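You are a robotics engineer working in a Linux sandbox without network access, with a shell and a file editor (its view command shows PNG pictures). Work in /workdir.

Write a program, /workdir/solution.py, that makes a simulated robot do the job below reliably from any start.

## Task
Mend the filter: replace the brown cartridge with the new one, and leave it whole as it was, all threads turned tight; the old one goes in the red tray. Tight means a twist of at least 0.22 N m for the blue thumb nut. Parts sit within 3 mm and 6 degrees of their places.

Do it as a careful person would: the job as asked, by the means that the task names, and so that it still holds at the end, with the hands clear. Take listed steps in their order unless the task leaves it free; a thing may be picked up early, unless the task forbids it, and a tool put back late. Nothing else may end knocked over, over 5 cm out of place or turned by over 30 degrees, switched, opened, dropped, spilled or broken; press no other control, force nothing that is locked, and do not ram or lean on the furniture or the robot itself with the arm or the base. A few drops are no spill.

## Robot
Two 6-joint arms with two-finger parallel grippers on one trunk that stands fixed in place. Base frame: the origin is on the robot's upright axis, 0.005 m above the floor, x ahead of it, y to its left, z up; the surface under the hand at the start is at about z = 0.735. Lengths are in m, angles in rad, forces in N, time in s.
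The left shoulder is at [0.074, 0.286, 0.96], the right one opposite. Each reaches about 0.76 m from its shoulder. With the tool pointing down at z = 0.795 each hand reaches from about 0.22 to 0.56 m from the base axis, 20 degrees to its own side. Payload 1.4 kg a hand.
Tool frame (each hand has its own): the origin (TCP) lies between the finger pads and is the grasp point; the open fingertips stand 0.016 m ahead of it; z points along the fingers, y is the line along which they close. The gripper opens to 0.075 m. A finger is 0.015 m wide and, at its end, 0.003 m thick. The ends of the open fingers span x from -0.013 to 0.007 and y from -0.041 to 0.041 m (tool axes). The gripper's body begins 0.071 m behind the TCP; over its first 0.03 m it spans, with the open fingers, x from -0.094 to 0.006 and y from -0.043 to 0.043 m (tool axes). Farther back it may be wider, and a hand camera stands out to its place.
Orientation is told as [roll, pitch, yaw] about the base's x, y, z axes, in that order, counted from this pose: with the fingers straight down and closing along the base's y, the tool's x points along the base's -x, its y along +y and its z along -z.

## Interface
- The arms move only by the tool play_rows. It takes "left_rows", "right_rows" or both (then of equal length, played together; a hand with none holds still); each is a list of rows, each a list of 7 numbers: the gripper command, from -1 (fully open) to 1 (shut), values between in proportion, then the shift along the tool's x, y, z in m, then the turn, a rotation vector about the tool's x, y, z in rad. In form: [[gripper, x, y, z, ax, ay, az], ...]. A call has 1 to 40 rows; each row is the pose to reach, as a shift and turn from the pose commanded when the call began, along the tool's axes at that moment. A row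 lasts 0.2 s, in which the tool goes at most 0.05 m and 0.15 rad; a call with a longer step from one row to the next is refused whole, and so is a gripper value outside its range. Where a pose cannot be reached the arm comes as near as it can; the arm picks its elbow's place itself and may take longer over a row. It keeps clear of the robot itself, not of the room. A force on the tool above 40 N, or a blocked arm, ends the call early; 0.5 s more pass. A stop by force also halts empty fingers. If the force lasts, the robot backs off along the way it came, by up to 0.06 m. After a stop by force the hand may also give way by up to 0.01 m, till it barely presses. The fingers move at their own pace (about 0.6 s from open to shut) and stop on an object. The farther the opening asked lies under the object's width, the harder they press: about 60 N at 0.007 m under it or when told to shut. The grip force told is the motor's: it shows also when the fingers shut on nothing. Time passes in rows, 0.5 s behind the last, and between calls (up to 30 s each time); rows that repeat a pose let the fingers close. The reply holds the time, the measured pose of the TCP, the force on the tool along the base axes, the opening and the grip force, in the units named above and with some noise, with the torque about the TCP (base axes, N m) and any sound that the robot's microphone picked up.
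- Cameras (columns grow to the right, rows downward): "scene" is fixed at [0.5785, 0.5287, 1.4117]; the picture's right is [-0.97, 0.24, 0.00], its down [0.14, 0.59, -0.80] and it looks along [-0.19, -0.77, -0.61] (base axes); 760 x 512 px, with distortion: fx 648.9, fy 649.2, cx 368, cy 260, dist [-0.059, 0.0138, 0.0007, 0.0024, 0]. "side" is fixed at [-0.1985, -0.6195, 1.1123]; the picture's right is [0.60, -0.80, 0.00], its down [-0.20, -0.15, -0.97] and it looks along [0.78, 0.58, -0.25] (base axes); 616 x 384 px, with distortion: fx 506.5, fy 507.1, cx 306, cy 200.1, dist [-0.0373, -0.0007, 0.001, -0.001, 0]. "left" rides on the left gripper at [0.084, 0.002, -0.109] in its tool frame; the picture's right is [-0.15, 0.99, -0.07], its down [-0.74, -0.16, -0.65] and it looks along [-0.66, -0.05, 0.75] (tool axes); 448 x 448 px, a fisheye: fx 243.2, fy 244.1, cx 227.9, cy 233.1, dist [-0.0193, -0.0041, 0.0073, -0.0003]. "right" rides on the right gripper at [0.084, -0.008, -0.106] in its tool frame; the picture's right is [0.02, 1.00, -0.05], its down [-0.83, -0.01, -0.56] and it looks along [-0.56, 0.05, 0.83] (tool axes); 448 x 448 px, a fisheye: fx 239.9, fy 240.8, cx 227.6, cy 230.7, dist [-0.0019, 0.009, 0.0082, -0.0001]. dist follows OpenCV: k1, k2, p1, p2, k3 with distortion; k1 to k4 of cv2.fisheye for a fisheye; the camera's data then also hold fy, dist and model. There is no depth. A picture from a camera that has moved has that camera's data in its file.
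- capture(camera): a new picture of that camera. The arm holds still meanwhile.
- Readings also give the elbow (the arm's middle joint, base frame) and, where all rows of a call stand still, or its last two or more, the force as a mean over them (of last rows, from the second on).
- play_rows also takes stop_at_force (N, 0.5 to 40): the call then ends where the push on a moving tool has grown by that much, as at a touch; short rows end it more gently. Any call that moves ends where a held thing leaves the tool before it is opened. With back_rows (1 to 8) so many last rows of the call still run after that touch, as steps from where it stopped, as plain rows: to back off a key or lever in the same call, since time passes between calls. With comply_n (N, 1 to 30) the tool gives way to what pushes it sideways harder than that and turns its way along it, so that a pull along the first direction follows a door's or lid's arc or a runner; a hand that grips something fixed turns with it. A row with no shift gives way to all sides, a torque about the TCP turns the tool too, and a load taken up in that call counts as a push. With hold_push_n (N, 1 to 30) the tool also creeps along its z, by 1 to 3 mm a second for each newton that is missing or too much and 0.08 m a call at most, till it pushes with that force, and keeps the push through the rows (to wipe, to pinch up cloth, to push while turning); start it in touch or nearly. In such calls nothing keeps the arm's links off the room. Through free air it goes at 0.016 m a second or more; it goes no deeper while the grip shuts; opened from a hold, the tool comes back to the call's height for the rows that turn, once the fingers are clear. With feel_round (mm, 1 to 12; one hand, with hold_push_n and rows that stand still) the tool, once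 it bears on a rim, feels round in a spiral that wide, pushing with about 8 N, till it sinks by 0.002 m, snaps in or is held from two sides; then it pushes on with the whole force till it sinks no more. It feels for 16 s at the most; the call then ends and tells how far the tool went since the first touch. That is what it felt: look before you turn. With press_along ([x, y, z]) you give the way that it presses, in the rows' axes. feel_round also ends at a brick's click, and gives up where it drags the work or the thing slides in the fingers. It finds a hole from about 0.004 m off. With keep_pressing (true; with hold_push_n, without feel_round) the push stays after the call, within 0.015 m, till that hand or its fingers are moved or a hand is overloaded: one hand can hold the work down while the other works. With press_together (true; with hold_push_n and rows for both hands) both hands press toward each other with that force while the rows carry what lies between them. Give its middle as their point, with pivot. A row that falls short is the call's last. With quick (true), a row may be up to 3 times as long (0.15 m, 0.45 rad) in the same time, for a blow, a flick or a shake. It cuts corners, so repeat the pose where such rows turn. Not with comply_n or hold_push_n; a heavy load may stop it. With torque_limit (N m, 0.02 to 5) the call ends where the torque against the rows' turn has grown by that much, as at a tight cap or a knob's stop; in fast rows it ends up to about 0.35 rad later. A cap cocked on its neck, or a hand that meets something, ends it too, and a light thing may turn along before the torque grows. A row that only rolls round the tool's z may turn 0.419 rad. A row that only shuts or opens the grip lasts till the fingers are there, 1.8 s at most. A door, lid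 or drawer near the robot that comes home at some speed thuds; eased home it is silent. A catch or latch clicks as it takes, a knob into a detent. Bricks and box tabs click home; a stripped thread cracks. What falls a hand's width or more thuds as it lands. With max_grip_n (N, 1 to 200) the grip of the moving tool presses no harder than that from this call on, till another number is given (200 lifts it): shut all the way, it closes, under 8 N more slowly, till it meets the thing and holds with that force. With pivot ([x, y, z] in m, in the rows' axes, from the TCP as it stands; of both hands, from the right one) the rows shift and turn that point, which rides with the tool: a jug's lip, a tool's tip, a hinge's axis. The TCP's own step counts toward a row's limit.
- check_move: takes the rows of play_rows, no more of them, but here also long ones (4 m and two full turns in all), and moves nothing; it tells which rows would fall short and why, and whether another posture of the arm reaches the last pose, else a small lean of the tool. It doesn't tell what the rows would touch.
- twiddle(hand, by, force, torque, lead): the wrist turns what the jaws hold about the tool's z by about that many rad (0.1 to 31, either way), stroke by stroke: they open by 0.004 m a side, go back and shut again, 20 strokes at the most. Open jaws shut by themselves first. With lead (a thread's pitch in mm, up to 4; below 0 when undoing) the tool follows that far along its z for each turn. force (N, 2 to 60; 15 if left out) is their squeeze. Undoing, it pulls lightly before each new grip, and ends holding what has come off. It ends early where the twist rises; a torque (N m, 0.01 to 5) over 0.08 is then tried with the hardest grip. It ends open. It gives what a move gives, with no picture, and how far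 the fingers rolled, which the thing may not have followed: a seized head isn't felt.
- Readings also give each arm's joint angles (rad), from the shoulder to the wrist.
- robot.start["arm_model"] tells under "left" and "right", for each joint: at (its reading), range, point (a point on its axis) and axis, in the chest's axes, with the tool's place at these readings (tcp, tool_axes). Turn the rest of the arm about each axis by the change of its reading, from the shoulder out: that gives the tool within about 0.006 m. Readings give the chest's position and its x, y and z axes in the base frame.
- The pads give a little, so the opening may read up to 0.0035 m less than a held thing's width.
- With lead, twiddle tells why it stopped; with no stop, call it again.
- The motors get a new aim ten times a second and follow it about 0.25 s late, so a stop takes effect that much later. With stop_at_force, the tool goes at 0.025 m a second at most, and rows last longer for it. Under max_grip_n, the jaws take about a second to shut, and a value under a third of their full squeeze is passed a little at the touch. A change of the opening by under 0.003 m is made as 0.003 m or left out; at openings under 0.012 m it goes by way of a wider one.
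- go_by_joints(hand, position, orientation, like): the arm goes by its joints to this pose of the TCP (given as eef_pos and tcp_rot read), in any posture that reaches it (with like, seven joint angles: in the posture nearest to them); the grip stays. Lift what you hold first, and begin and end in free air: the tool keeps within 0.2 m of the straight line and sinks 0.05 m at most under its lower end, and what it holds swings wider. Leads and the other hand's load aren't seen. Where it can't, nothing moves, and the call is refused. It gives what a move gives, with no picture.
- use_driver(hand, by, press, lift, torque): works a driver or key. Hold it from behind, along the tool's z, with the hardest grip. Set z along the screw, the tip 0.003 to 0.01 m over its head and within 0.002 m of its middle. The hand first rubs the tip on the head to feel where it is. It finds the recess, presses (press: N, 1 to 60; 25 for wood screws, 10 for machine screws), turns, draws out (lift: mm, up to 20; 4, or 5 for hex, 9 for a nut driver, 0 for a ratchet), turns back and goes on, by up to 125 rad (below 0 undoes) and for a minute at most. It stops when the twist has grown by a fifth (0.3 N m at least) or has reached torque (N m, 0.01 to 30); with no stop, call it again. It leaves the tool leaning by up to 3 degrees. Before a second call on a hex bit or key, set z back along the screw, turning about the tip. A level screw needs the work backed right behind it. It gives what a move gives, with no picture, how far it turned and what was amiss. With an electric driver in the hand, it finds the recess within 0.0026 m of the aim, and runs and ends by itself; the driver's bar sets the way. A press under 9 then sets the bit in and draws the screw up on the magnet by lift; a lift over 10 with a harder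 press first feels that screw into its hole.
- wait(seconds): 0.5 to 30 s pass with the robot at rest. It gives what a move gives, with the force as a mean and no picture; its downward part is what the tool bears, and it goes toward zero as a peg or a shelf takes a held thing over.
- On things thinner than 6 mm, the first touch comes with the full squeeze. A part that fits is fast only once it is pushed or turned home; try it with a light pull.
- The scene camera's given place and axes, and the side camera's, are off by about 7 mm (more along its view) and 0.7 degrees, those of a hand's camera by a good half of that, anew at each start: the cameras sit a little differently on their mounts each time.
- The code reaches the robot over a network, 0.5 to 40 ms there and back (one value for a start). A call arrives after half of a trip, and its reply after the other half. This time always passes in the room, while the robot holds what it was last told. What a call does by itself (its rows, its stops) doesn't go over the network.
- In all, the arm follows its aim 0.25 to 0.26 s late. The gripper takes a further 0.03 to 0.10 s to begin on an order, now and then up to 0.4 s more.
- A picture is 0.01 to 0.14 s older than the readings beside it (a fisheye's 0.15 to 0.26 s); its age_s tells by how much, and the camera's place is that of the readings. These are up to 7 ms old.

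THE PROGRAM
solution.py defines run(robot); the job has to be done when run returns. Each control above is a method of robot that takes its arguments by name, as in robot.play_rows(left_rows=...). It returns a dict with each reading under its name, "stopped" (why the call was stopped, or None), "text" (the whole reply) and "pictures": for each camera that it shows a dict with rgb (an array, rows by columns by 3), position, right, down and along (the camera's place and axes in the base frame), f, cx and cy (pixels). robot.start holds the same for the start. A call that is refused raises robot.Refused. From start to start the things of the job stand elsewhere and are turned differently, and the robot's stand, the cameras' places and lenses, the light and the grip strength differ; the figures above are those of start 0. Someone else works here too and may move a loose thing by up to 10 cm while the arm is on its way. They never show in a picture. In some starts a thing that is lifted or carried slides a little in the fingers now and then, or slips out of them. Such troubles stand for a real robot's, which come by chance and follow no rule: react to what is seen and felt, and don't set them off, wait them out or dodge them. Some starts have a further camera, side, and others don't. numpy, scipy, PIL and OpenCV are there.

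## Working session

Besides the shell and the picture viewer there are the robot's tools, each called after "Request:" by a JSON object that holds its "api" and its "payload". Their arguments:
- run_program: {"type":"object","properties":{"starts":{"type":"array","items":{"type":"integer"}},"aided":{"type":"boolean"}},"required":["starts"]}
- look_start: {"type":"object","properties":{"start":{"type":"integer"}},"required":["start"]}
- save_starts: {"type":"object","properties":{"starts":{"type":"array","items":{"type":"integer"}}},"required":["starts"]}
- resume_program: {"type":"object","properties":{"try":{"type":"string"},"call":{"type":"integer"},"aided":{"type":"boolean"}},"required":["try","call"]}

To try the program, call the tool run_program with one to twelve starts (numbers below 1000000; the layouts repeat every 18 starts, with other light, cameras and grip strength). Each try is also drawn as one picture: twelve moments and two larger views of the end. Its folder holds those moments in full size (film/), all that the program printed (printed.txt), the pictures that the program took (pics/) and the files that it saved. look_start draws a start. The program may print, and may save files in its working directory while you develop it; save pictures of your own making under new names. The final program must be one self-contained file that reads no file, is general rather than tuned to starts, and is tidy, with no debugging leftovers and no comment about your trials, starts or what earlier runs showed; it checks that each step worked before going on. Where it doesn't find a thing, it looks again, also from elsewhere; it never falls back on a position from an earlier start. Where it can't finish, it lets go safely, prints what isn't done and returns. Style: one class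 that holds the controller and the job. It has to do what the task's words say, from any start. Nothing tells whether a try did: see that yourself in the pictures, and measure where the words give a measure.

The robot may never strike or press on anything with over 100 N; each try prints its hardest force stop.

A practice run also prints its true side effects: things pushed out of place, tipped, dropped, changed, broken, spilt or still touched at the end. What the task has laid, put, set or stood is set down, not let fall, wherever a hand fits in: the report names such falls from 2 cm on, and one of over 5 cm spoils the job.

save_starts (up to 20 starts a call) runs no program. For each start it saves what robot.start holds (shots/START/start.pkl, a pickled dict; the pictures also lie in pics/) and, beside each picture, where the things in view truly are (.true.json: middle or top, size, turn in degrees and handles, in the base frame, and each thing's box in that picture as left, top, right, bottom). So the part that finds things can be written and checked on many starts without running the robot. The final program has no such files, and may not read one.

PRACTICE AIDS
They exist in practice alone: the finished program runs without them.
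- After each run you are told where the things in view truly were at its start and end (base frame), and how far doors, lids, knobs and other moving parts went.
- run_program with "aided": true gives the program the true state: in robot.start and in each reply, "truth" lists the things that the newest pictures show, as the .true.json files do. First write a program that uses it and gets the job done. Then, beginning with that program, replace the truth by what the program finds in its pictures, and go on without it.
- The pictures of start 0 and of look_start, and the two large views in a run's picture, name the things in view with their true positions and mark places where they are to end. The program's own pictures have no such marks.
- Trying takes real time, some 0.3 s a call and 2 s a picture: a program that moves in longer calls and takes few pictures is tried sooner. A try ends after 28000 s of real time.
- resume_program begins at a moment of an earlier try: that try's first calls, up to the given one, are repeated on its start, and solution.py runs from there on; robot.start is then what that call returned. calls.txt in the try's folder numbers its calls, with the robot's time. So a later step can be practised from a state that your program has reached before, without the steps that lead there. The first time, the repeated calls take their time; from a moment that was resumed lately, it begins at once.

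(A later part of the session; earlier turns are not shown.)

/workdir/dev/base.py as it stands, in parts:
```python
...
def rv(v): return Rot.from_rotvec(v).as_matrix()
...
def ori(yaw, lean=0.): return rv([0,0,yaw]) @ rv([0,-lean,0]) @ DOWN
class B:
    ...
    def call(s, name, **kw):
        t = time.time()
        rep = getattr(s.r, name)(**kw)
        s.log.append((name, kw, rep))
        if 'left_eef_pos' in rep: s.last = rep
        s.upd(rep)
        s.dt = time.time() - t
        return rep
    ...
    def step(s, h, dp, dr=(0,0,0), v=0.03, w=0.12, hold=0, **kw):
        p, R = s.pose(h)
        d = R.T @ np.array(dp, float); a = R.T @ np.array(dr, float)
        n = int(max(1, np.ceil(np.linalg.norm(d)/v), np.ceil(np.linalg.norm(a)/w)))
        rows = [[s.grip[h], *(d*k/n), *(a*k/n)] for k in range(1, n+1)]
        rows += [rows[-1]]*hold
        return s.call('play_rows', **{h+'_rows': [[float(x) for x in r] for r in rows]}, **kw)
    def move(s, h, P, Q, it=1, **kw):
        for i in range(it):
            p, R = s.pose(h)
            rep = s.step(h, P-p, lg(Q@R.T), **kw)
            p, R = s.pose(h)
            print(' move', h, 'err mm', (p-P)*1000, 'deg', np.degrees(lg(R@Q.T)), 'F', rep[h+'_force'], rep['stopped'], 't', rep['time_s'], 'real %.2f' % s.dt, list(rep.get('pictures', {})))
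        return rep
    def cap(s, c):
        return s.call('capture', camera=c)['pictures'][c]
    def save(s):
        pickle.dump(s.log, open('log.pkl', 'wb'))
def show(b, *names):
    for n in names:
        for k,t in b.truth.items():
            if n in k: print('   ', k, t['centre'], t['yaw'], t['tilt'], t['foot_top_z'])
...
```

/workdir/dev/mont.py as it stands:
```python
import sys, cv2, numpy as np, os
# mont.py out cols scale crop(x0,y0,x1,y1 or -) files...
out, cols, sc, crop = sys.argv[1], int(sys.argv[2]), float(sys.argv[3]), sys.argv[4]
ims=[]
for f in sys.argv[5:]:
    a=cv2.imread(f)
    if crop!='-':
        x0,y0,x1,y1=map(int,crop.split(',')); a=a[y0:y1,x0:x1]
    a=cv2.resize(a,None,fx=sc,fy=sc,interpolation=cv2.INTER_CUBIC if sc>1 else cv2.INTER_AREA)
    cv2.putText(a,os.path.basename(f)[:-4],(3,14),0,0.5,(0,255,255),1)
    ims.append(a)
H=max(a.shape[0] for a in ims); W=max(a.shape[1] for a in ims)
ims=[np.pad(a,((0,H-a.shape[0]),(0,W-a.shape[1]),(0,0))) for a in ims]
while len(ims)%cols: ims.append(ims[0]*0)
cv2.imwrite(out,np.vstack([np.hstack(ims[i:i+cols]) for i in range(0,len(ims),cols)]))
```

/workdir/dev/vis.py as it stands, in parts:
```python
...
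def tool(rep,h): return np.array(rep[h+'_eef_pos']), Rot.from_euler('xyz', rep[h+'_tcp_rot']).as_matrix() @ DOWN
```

View /workdir/pics/a.png

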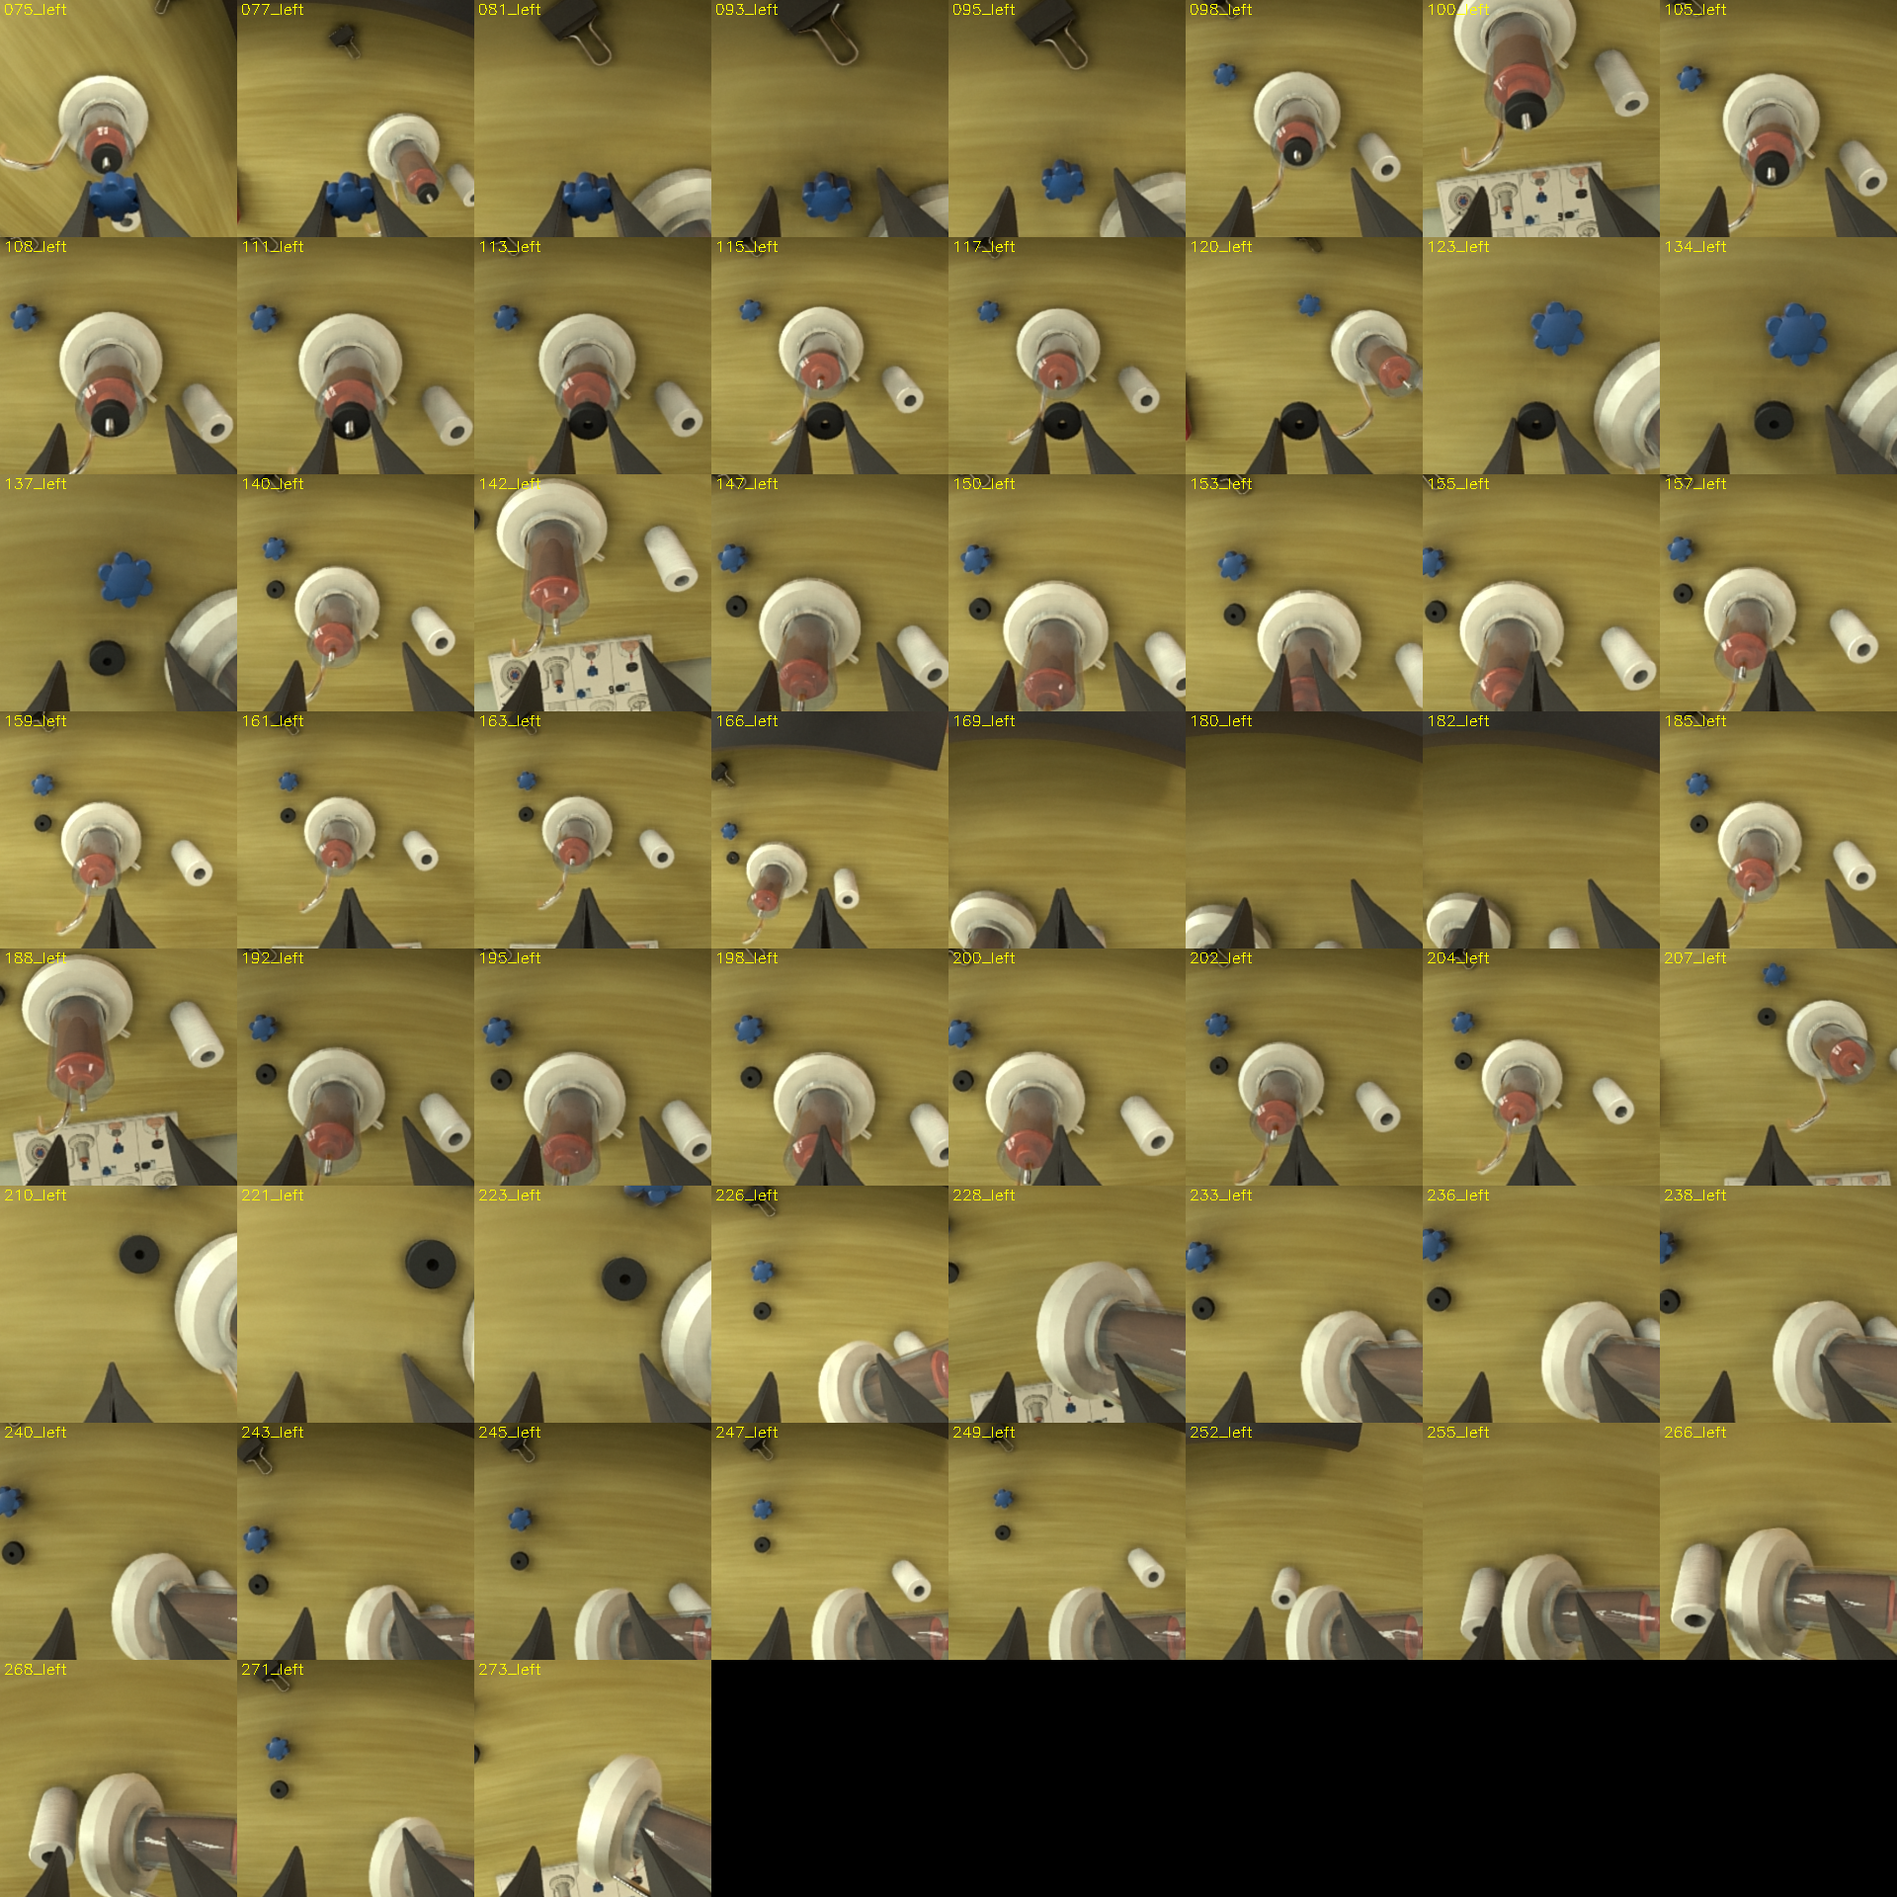

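```bash
cd /workdir && cat dev/base.py > solution.py; cat >> solution.py <<'EOF'
def run(robot):
    b = B(robot)
    try:
        h = 'left'
        b.call('wait', seconds=0.5); b.cap('scene')
        T = 0.738; S = 0.007
        o = np.array([0.369,0.222,T+S])
        b.grip[h] = 1
        b.step(h,(0,0,0.03)); b.cap(h)
        Q = ori(-0.5)
        b.move('right', np.array([0.36,-0.25,1.0]), ori(0.5,0.3))
        b.move('right', np.array([0.33,-0.02,0.96]), ori(1.2,0.7))
        def look(P):
            b.move(h, P, Q); b.cap(h); b.cap('right')
            b.move(h, P+[0.02,0,-0.01], ori(0.3,0.6)); b.cap(h)
            b.move(h, P, Q)
        def put(xy, z, hi):
            Q = ori(0.7)
            b.move(h, np.array([*xy, T+S+hi]), Q); b.cap(h)
            b.move(h, np.array([*xy, T+S+z+0.02]), Q, it=2); b.cap(h)
            for k in range(7):
                rep=b.step(h,(0,0,-0.004),hold=2); print(rep['left_eef_pos'],rep['left_tcp_rot'],rep['left_mean force'],rep['left_moment']); show(b,name)
                if rep['left_mean force'][2]>3: break
            b.grip[h] = -1; b.step(h,(0,0,0)); b.cap(h); show(b,name)
            b.step(h,(0,0,0.05)); b.cap(h)
            b.step(h,(0,0,0),rv([0,0,0.7])@[0,-0.45,0]); b.cap(h)
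            b.move(h, np.array([*xy, T+0.22]), Q)
        name='nut'
        put((0.41,0.49),0.02,0.22)
        for name, z, foot, xy, hi in [('washer',0.151,0.134,(0.35,0.56),0.22),('flask',0.122,0.026,(0.24,0.60),0.28),('plate',0.133,0.111,(0.33,0.48),0.22),('brown',0.102,0.026,(0.27,0.42),0.26)]:
            print(name)
            look(o+[0,0,0.20])
            b.move(h, o+[0,0,z+0.035], Q, it=2); b.cap(h)
            b.move(h, o+[0,0,z], Q, it=2, v=0.01); b.cap(h)
            b.grip[h] = 1; print(b.step(h,(0,0,0),max_grip_n=15)['left_gripper_width']); b.cap(h); show(b,name); b.cap('right')
            for zz in np.arange(z+0.025, hi, 0.04):
                b.move(h, o+[0,0,zz], Q, v=0.01); show(b,name); b.cap(h)
            b.move(h, o+[0,0,hi], Q); b.cap(h); b.cap('scene'); b.cap('right')
            put(xy, z-foot, hi)
        look(o+[0,0,0.20])
        b.move(h, o+[0.02,0.075,0.10], ori(0.0,0.5)); b.cap(h)
        b.cap('scene'); b.cap('side')
    finally:
        b.save()
EOF
```

```text
(no output)
```

Request:
{"api": "resume_program", "payload": {"try": "005_start1", "call": 55, "aided": true}}

```text
start 1: the program ran to its end; ended at 277 s after 208 calls; force stops 0; side effects: wr filter base is still touched; picture: runs/007_start1/film.png
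truly, at the start (base frame, m): white filter base middle [0.384, 0.216, 0.815], turned -77.0 degrees; new cartridge middle [0.407, 0.353, 0.78], turned -118.0 degrees; orange pressure plate middle [0.369, 0.224, 0.857], turned -77.0 degrees; clear flask middle [0.369, 0.224, 0.818], turned -77.0 degrees; black sealing washer middle [0.369, 0.224, 0.877], turned -77.0 degrees; blue thumb nut middle [0.369, 0.224, 0.895], turned 134.0 degrees; brown cartridge middle [0.369, 0.224, 0.806], turned -77.0 degrees; scrap top [0.502, -0.17, 0.742], turned -93.0 degrees; red tray middle [0.502, -0.17, 0.752], turned -93.0 degrees; binder clip middle [0.21, 0.104, 0.746], turned -48.0 degrees
truly, at the end (base frame, m): white filter base middle [0.384, 0.217, 0.817], turned -77.0 degrees; new cartridge middle [0.407, 0.353, 0.78], turned -118.0 degrees; orange pressure plate middle [0.334, 0.475, 0.746], turned -7.0 degrees; clear flask middle [0.248, 0.591, 0.792], turned -8.0 degrees; black sealing washer middle [0.355, 0.553, 0.743], turned -7.0 degrees; blue thumb nut middle [0.412, 0.484, 0.751], turned -83.0 degrees; brown cartridge middle [0.275, 0.416, 0.78], turned -7.0 degrees; scrap top [0.502, -0.17, 0.742], turned -93.0 degrees; binder clip middle [0.21, 0.104, 0.746], turned -48.0 degrees; red tray middle [0.502, -0.17, 0.752], turned -93.0 degrees; leaflet middle [0.809, 0.257, 0.871], turned -83.0 degrees
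rtridge [0.373, 0.222, 0.873] -76.0 1 [0.83, 0.916]
 move left err mm [ 0.8 -0.3 -1.1] deg [0.     0.     0.0573] F [-0.1, 1.0, -1.9] None t 247.2 real 1.76 []
    brown cartridge [0.372, 0.223, 0.913] -76.0 1 [0.87, 0.956]
 move left err mm [-0.6  0.1  1.5] deg [-0.1098 -0.2012  0.0573] F [-0.5, -1.0, -1.8] None t 248.8 real 1.76 []
    brown cartridge [0.371, 0.223, 0.956] -76.0 1 [0.913, 0.999]
 move left err mm [-0.1  0.   2.9] deg [-0.2287 -0.6584  0.058 ] F [-0.4, 1.1, -1.3] None t 249.5 real 0.91 []
 move left err mm [1.4 1.6 1.7] deg [ 0.2421 -0.0216 -0.4008] F [0.3, 0.0, -0.2] None t 252.3 real 3.24 []
 move left err mm [-0.5  0.5  3.7] deg [ 0.5543 -0.6568  0.1146] F [0.8, -0.3, -0.4] None t 254.0 real 2.37 []
 move left err mm [-3.2 -2.3 -2.9] deg [-0.5168  0.6135 -0.    ] F [-1.6, -0.6, -0.7] None t 254.7 real 0.97 []
[0.2683, 0.4188, 0.8362] [0.0, 0.009, 0.702] [-0.25, 0.07, -0.17] [0.01, 0.03, 0.01]
    brown cartridge [0.273, 0.416, 0.799] -7.0 0 [0.756, 0.842]
[0.2704, 0.4204, 0.833] [-0.002, 0.003, 0.701] [-0.11, -0.07, 0.25] [-0.01, 0.0, -0.02]
    brown cartridge [0.275, 0.417, 0.796] -7.0 0 [0.753, 0.838]
[0.2704, 0.4196, 0.8291] [-0.002, 0.005, 0.7] [-0.39, 0.96, 0.41] [-0.01, 0.0, -0.01]
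    brown cartridge [0.275, 0.417, 0.792] -7.0 0 [0.749, 0.835]
[0.271, 0.4198, 0.8256] [-0.002, 0.002, 0.7] [-0.39, -0.03, 0.74] [0.0, 0.04, -0.01]
    brown cartridge [0.276, 0.417, 0.789] -7.0 0 [0.746, 0.831]
[0.27, 0.4194, 0.8209] [0.0, 0.005, 0.7] [0.27, 0.19, 0.28] [0.03, -0.02, 0.01]
    brown cartridge [0.275, 0.416, 0.784] -7.0 0 [0.741, 0.826]
[0.2699, 0.4194, 0.8172] [-0.002, 0.005, 0.7] [-0.22, 0.46, 1.55] [-0.01, 0.01, -0.01]
    brown cartridge [0.274, 0.416, 0.78] -7.0 0 [0.738, 0.823]
[0.2701, 0.4196, 0.8169] [-0.002, 0.004, 0.7] [-0.34, 0.46, 4.65] [0.1, 0.03, 0.0]
    brown cartridge [0.274, 0.416, 0.78] -7.0 0 [0.738, 0.823]
    brown cartridge [0.275, 0.416, 0.78] -7.0 0 [0.738, 0.823]
 move left err mm [-3.8  0.  -2.5] deg [ 0.7513 -0.263   0.6899] F [-2.1, -1.6, -1.3] None t 267.5 real 0.79 []
 move left err mm [0.4 1.1 2.7] deg [-0.4891 -0.0611  0.4574] F [-3.1, 1.3, -2.0] None t 270.3 real 1.55 []
 move left err mm [ 2.  -1.7 -1.2] deg [ 0.3051  0.8077 -0.965 ] F [2.9, -0.9, 2.0] None t 272.7 real 1.53 []
 move left err mm [-1.3  1.1  1.6] deg [ 0.2789 -0.9315  0.6344] F [-4.4, 1.5, -0.9] None t 275.0 real 1.53 []
 move left err mm [  1.1 -38.6   8.8] deg [-7.6548  0.3584 -4.3812] F [-1.8, -8.2, 4.3] None t 276.8 real 1.53 []
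```

```bash
cd /workdir; R=$(ls -d runs/* | tail -1); echo $R; grep  "^0\.0" $R/printed.txt ; python3 dev/mont.py pics/a.png 9 0.88 110,40,350,280 $R/pics/*_left.png
```

```text
runs/007_start1
0.0273
0.0567
0.021
0.0424
```

View /workdir/pics/a.png

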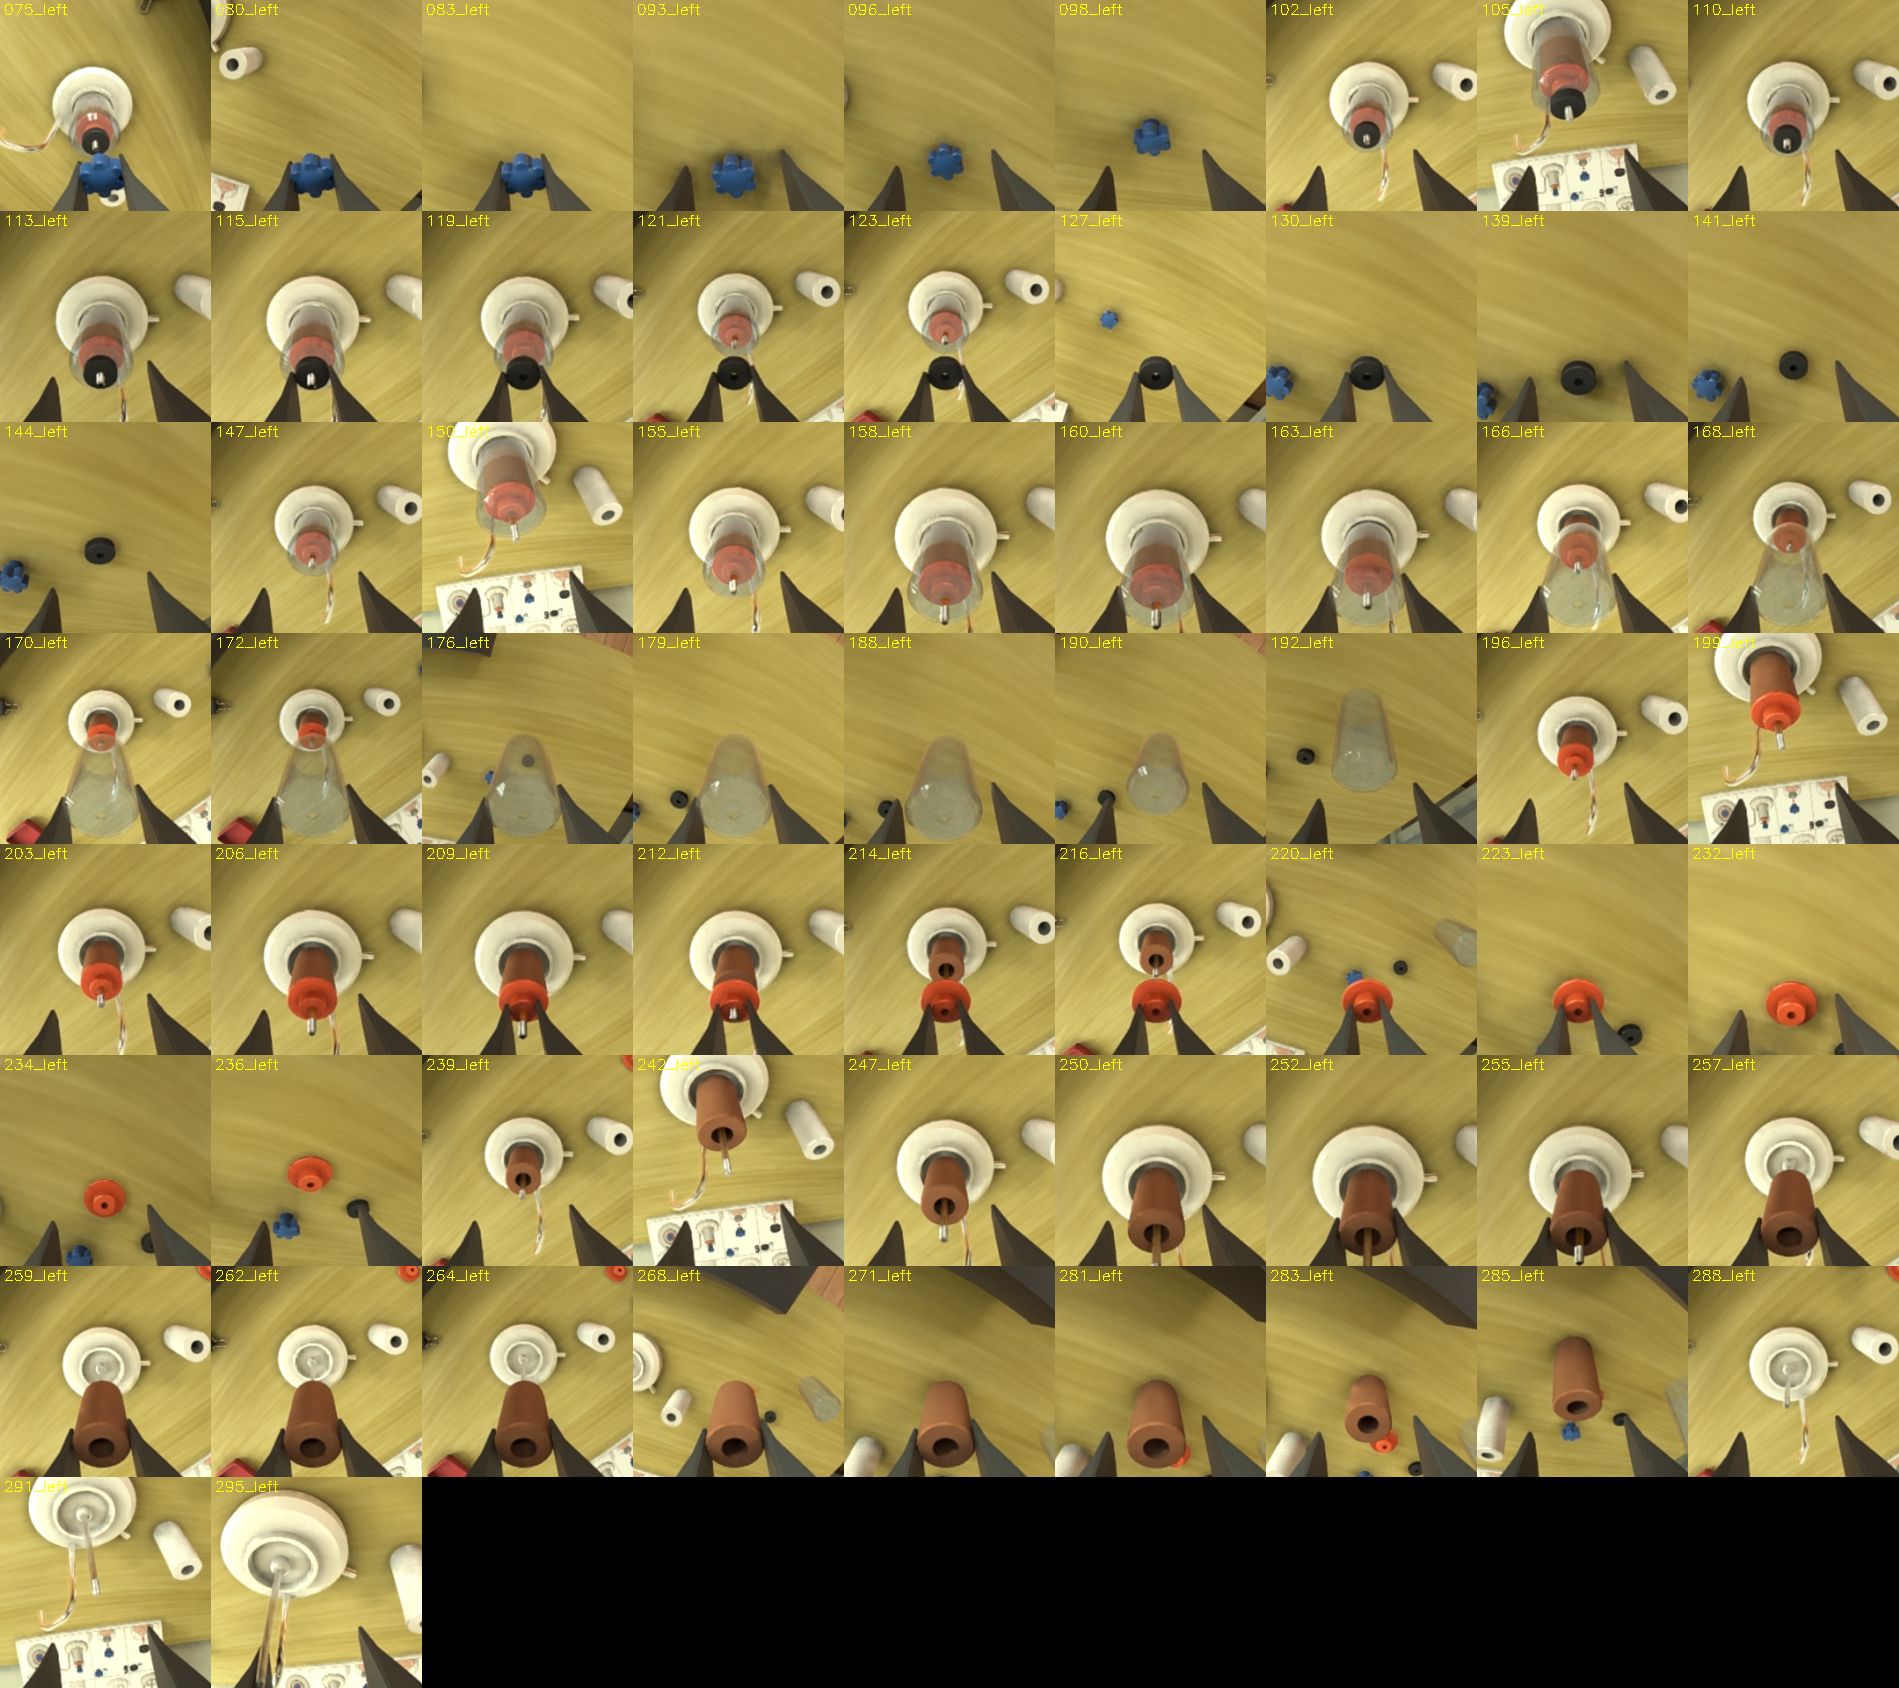

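```bash
cd /workdir/runs/007_start1/pics && python3 /workdir/dev/mont.py /workdir/pics/a.png 5 3 165,90,295,290 098_left.png 105_left.png 123_left.png 168_left.png 192_left.png 199_left.png 216_left.png 232_left.png 250_left.png 288_left.png; python3 /workdir/dev/mont.py /workdir/pics/b.png 6 2 130,20,290,330 $(ls *_right.png | sed -n '1p;3p;5p;6p;9p;13p')
```

```text
(no output)
```

View /workdir/pics/a.png

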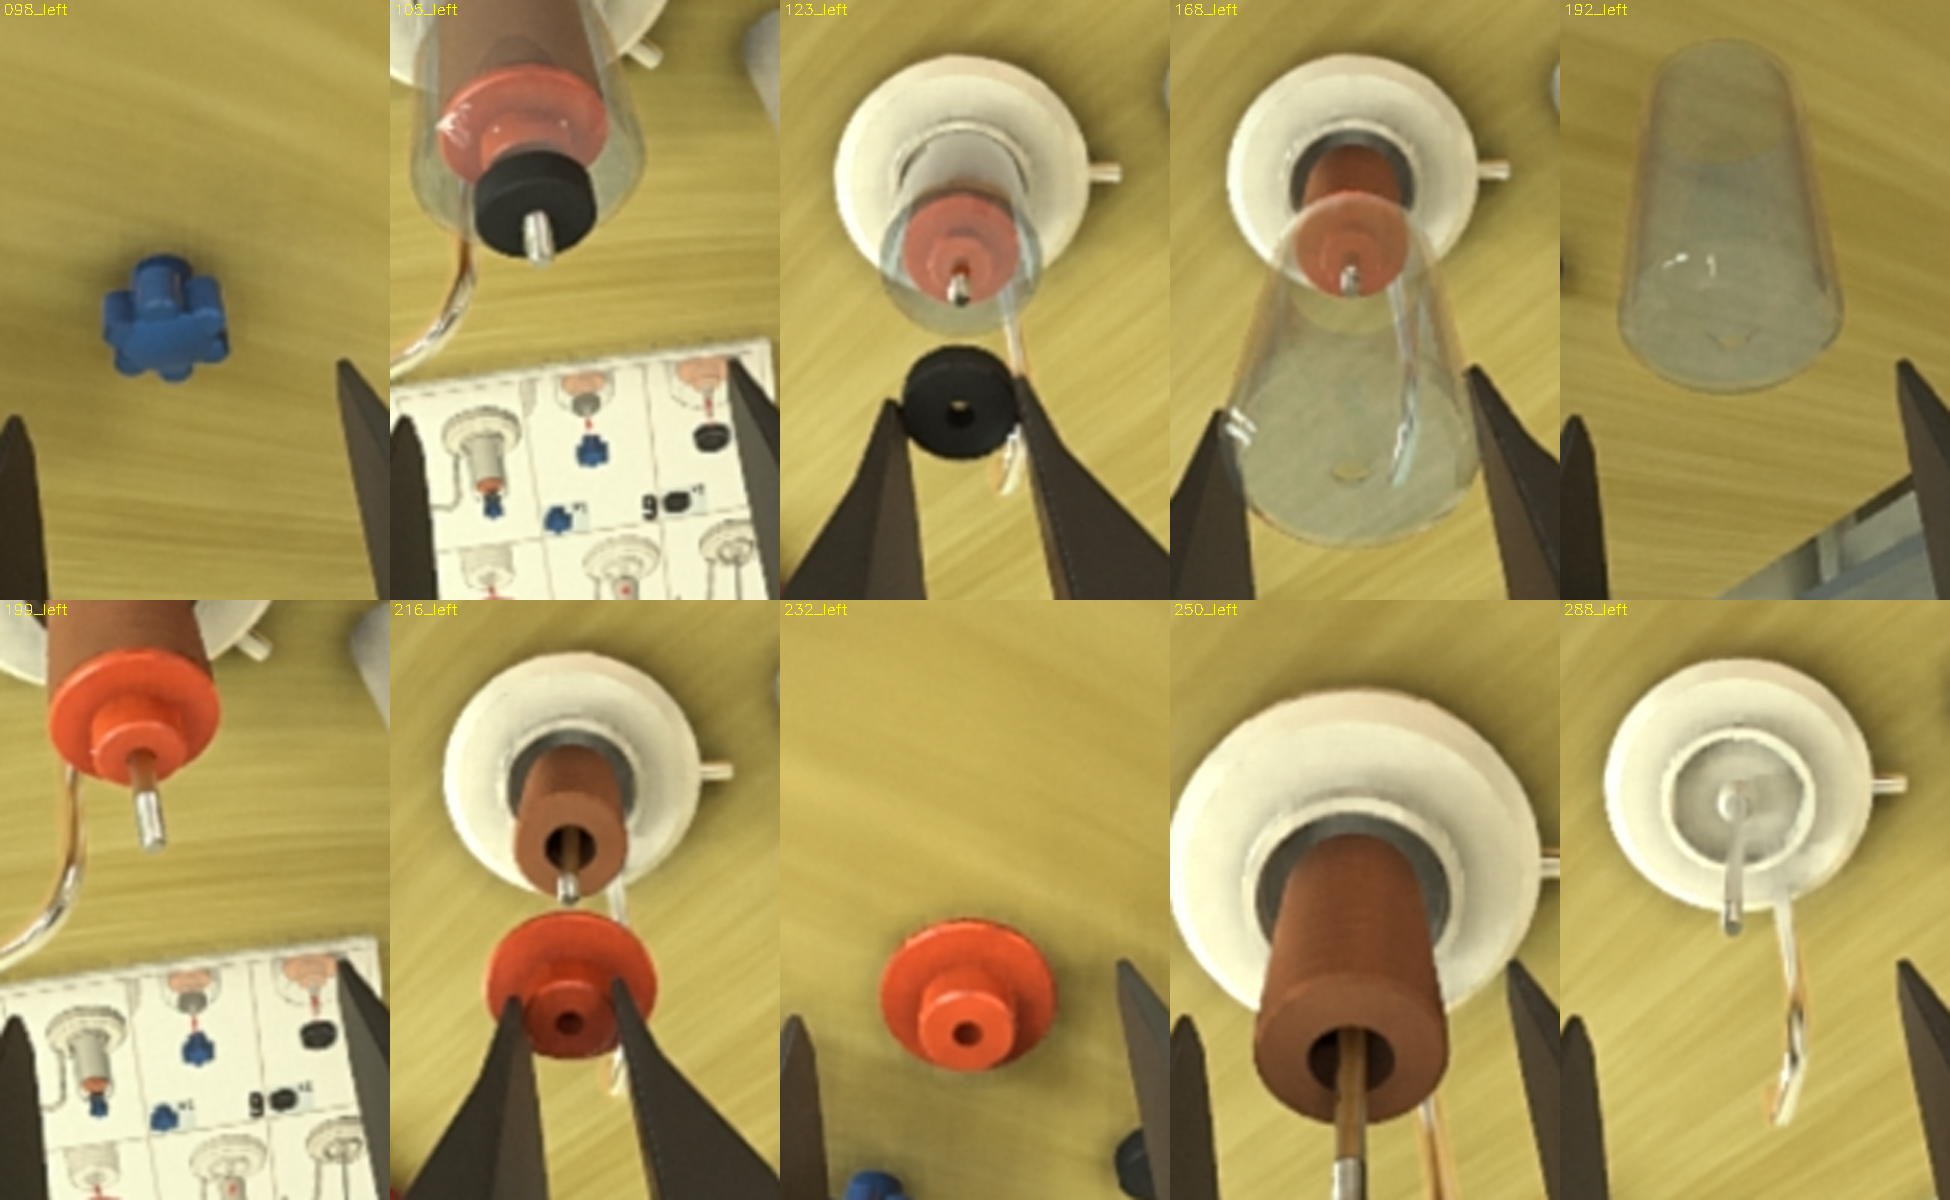

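View /workdir/pics/b.png

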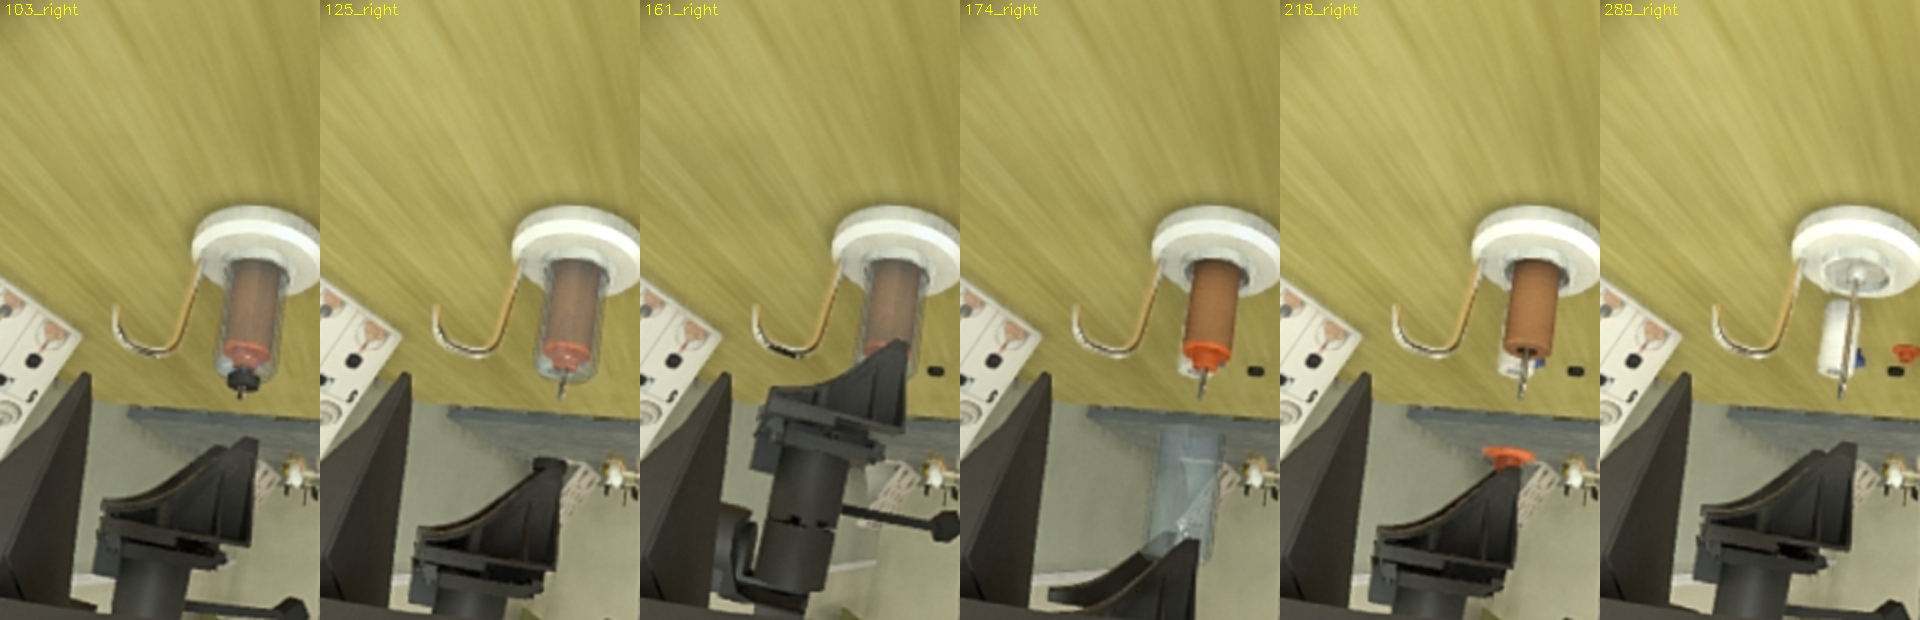

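```bash
cd /workdir && cat > dev/a2.py <<'EOF'
from vis import *
for s in [0,1,2,5,19]:
    d=pickle.load(open(f'shots/{s}/start.pkl','rb'))
    for h in ('left','right'):
        m=d['arm_model'][h]; P=np.array(m['point']); A=np.array(m['axis']); R=np.array(m['tool_axes']).T; t=np.array(m['tcp'])
        W=P[6]+A[6]*((P[5]-P[6])@A[6])
        q=m['at']
        f=P[4]-P[3]; u=P[3]-P[1]
        print(s,h,P[0],np.linalg.norm((P[1]-P[0])[:2]).round(4),np.linalg.norm(u).round(4),np.linalg.norm(f).round(4),'W',R.T@(W-t),R@(W-t),'j4-W',(P[4]-W)@A[5],np.linalg.norm(P[4]-W).round(4),
          round(np.arctan2(np.hypot(*f[:2]),f[2])-q[1]-q[3],4), round(np.arctan2(np.hypot(*u[:2]),u[2])-q[1],4))
print(tool(d,'right'), R, t)
EOF
python3 dev/a2.py
```

```text
0 left [ 0.06    0.3    -0.0409] 0.02 0.264 0.2522 W [-0.044   0.     -0.1663] [-0.0418  0.     -0.1669] j4-W 2.7170799165907762e-05 0.074 -0.2401 0.0002
0 right [ 0.06   -0.3    -0.0409] 0.02 0.264 0.2522 W [-0.044  -0.     -0.1663] [-0.046  -0.     -0.1658] j4-W 5.563285422419032e-06 0.0739 -0.2402 0.0002
1 left [ 0.06    0.3    -0.0409] 0.02 0.264 0.2522 W [-0.0439 -0.     -0.1662] [-0.0436 -0.     -0.1663] j4-W 1.385913787792413e-06 0.074 -0.2403 0.1973
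1 right [ 0.06   -0.3    -0.0409] 0.02 0.264 0.2522 W [-0.044  -0.     -0.1663] [-0.0448 -0.     -0.1661] j4-W -2.6972762940414863e-05 0.074 -0.2399 0.0
2 left [ 0.06    0.3    -0.0409] 0.0201 0.264 0.2522 W [-0.044   0.     -0.1663] [-0.0438  0.     -0.1664] j4-W 1.1529494837546831e-05 0.074 -0.24 -0.0004
2 right [ 0.06   -0.3    -0.0409] 0.02 0.264 0.2522 W [-0.044  -0.     -0.1664] [-0.0438 -0.     -0.1664] j4-W 3.4535113041990516e-05 0.074 -0.2403 0.0002
5 left [ 0.06    0.3    -0.0409] 0.02 0.264 0.2522 W [-0.044   0.     -0.1663] [-0.0486  0.     -0.165 ] j4-W 3.728078062417935e-05 0.074 -0.24 0.0001
5 right [ 0.06   -0.3    -0.0409] 0.02 0.264 0.2523 W [-0.044   0.     -0.1664] [-0.0419  0.     -0.1669] j4-W 2.2333247443158687e-05 0.0739 -0.24 -0.0
19 left [ 0.06    0.3    -0.0409] 0.02 0.264 0.2522 W [-0.0441  0.0001 -0.1664] [-0.0434  0.0001 -0.1666] j4-W -2.3682342307465903e-05 0.0739 -0.2401 0.0002
19 right [ 0.06   -0.3    -0.0409] 0.02 0.264 0.2522 W [-0.044  -0.     -0.1663] [-0.0448 -0.     -0.1661] j4-W -2.6972762940414863e-05 0.074 -0.2399 0.0
(array([ 0.3959, -0.2974,  0.8842]), array([[-0.9999, -0.01  , -0.0021],
       [-0.01  ,  0.9999,  0.007 ],
       [ 0.002 ,  0.007 , -1.    ]])) [[-1.     -0.0098 -0.0025]
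 [-0.0098  0.9999  0.0071]
 [ 0.0025  0.0071 -1.    ]] [ 0.3959 -0.2976 -0.0757]
```

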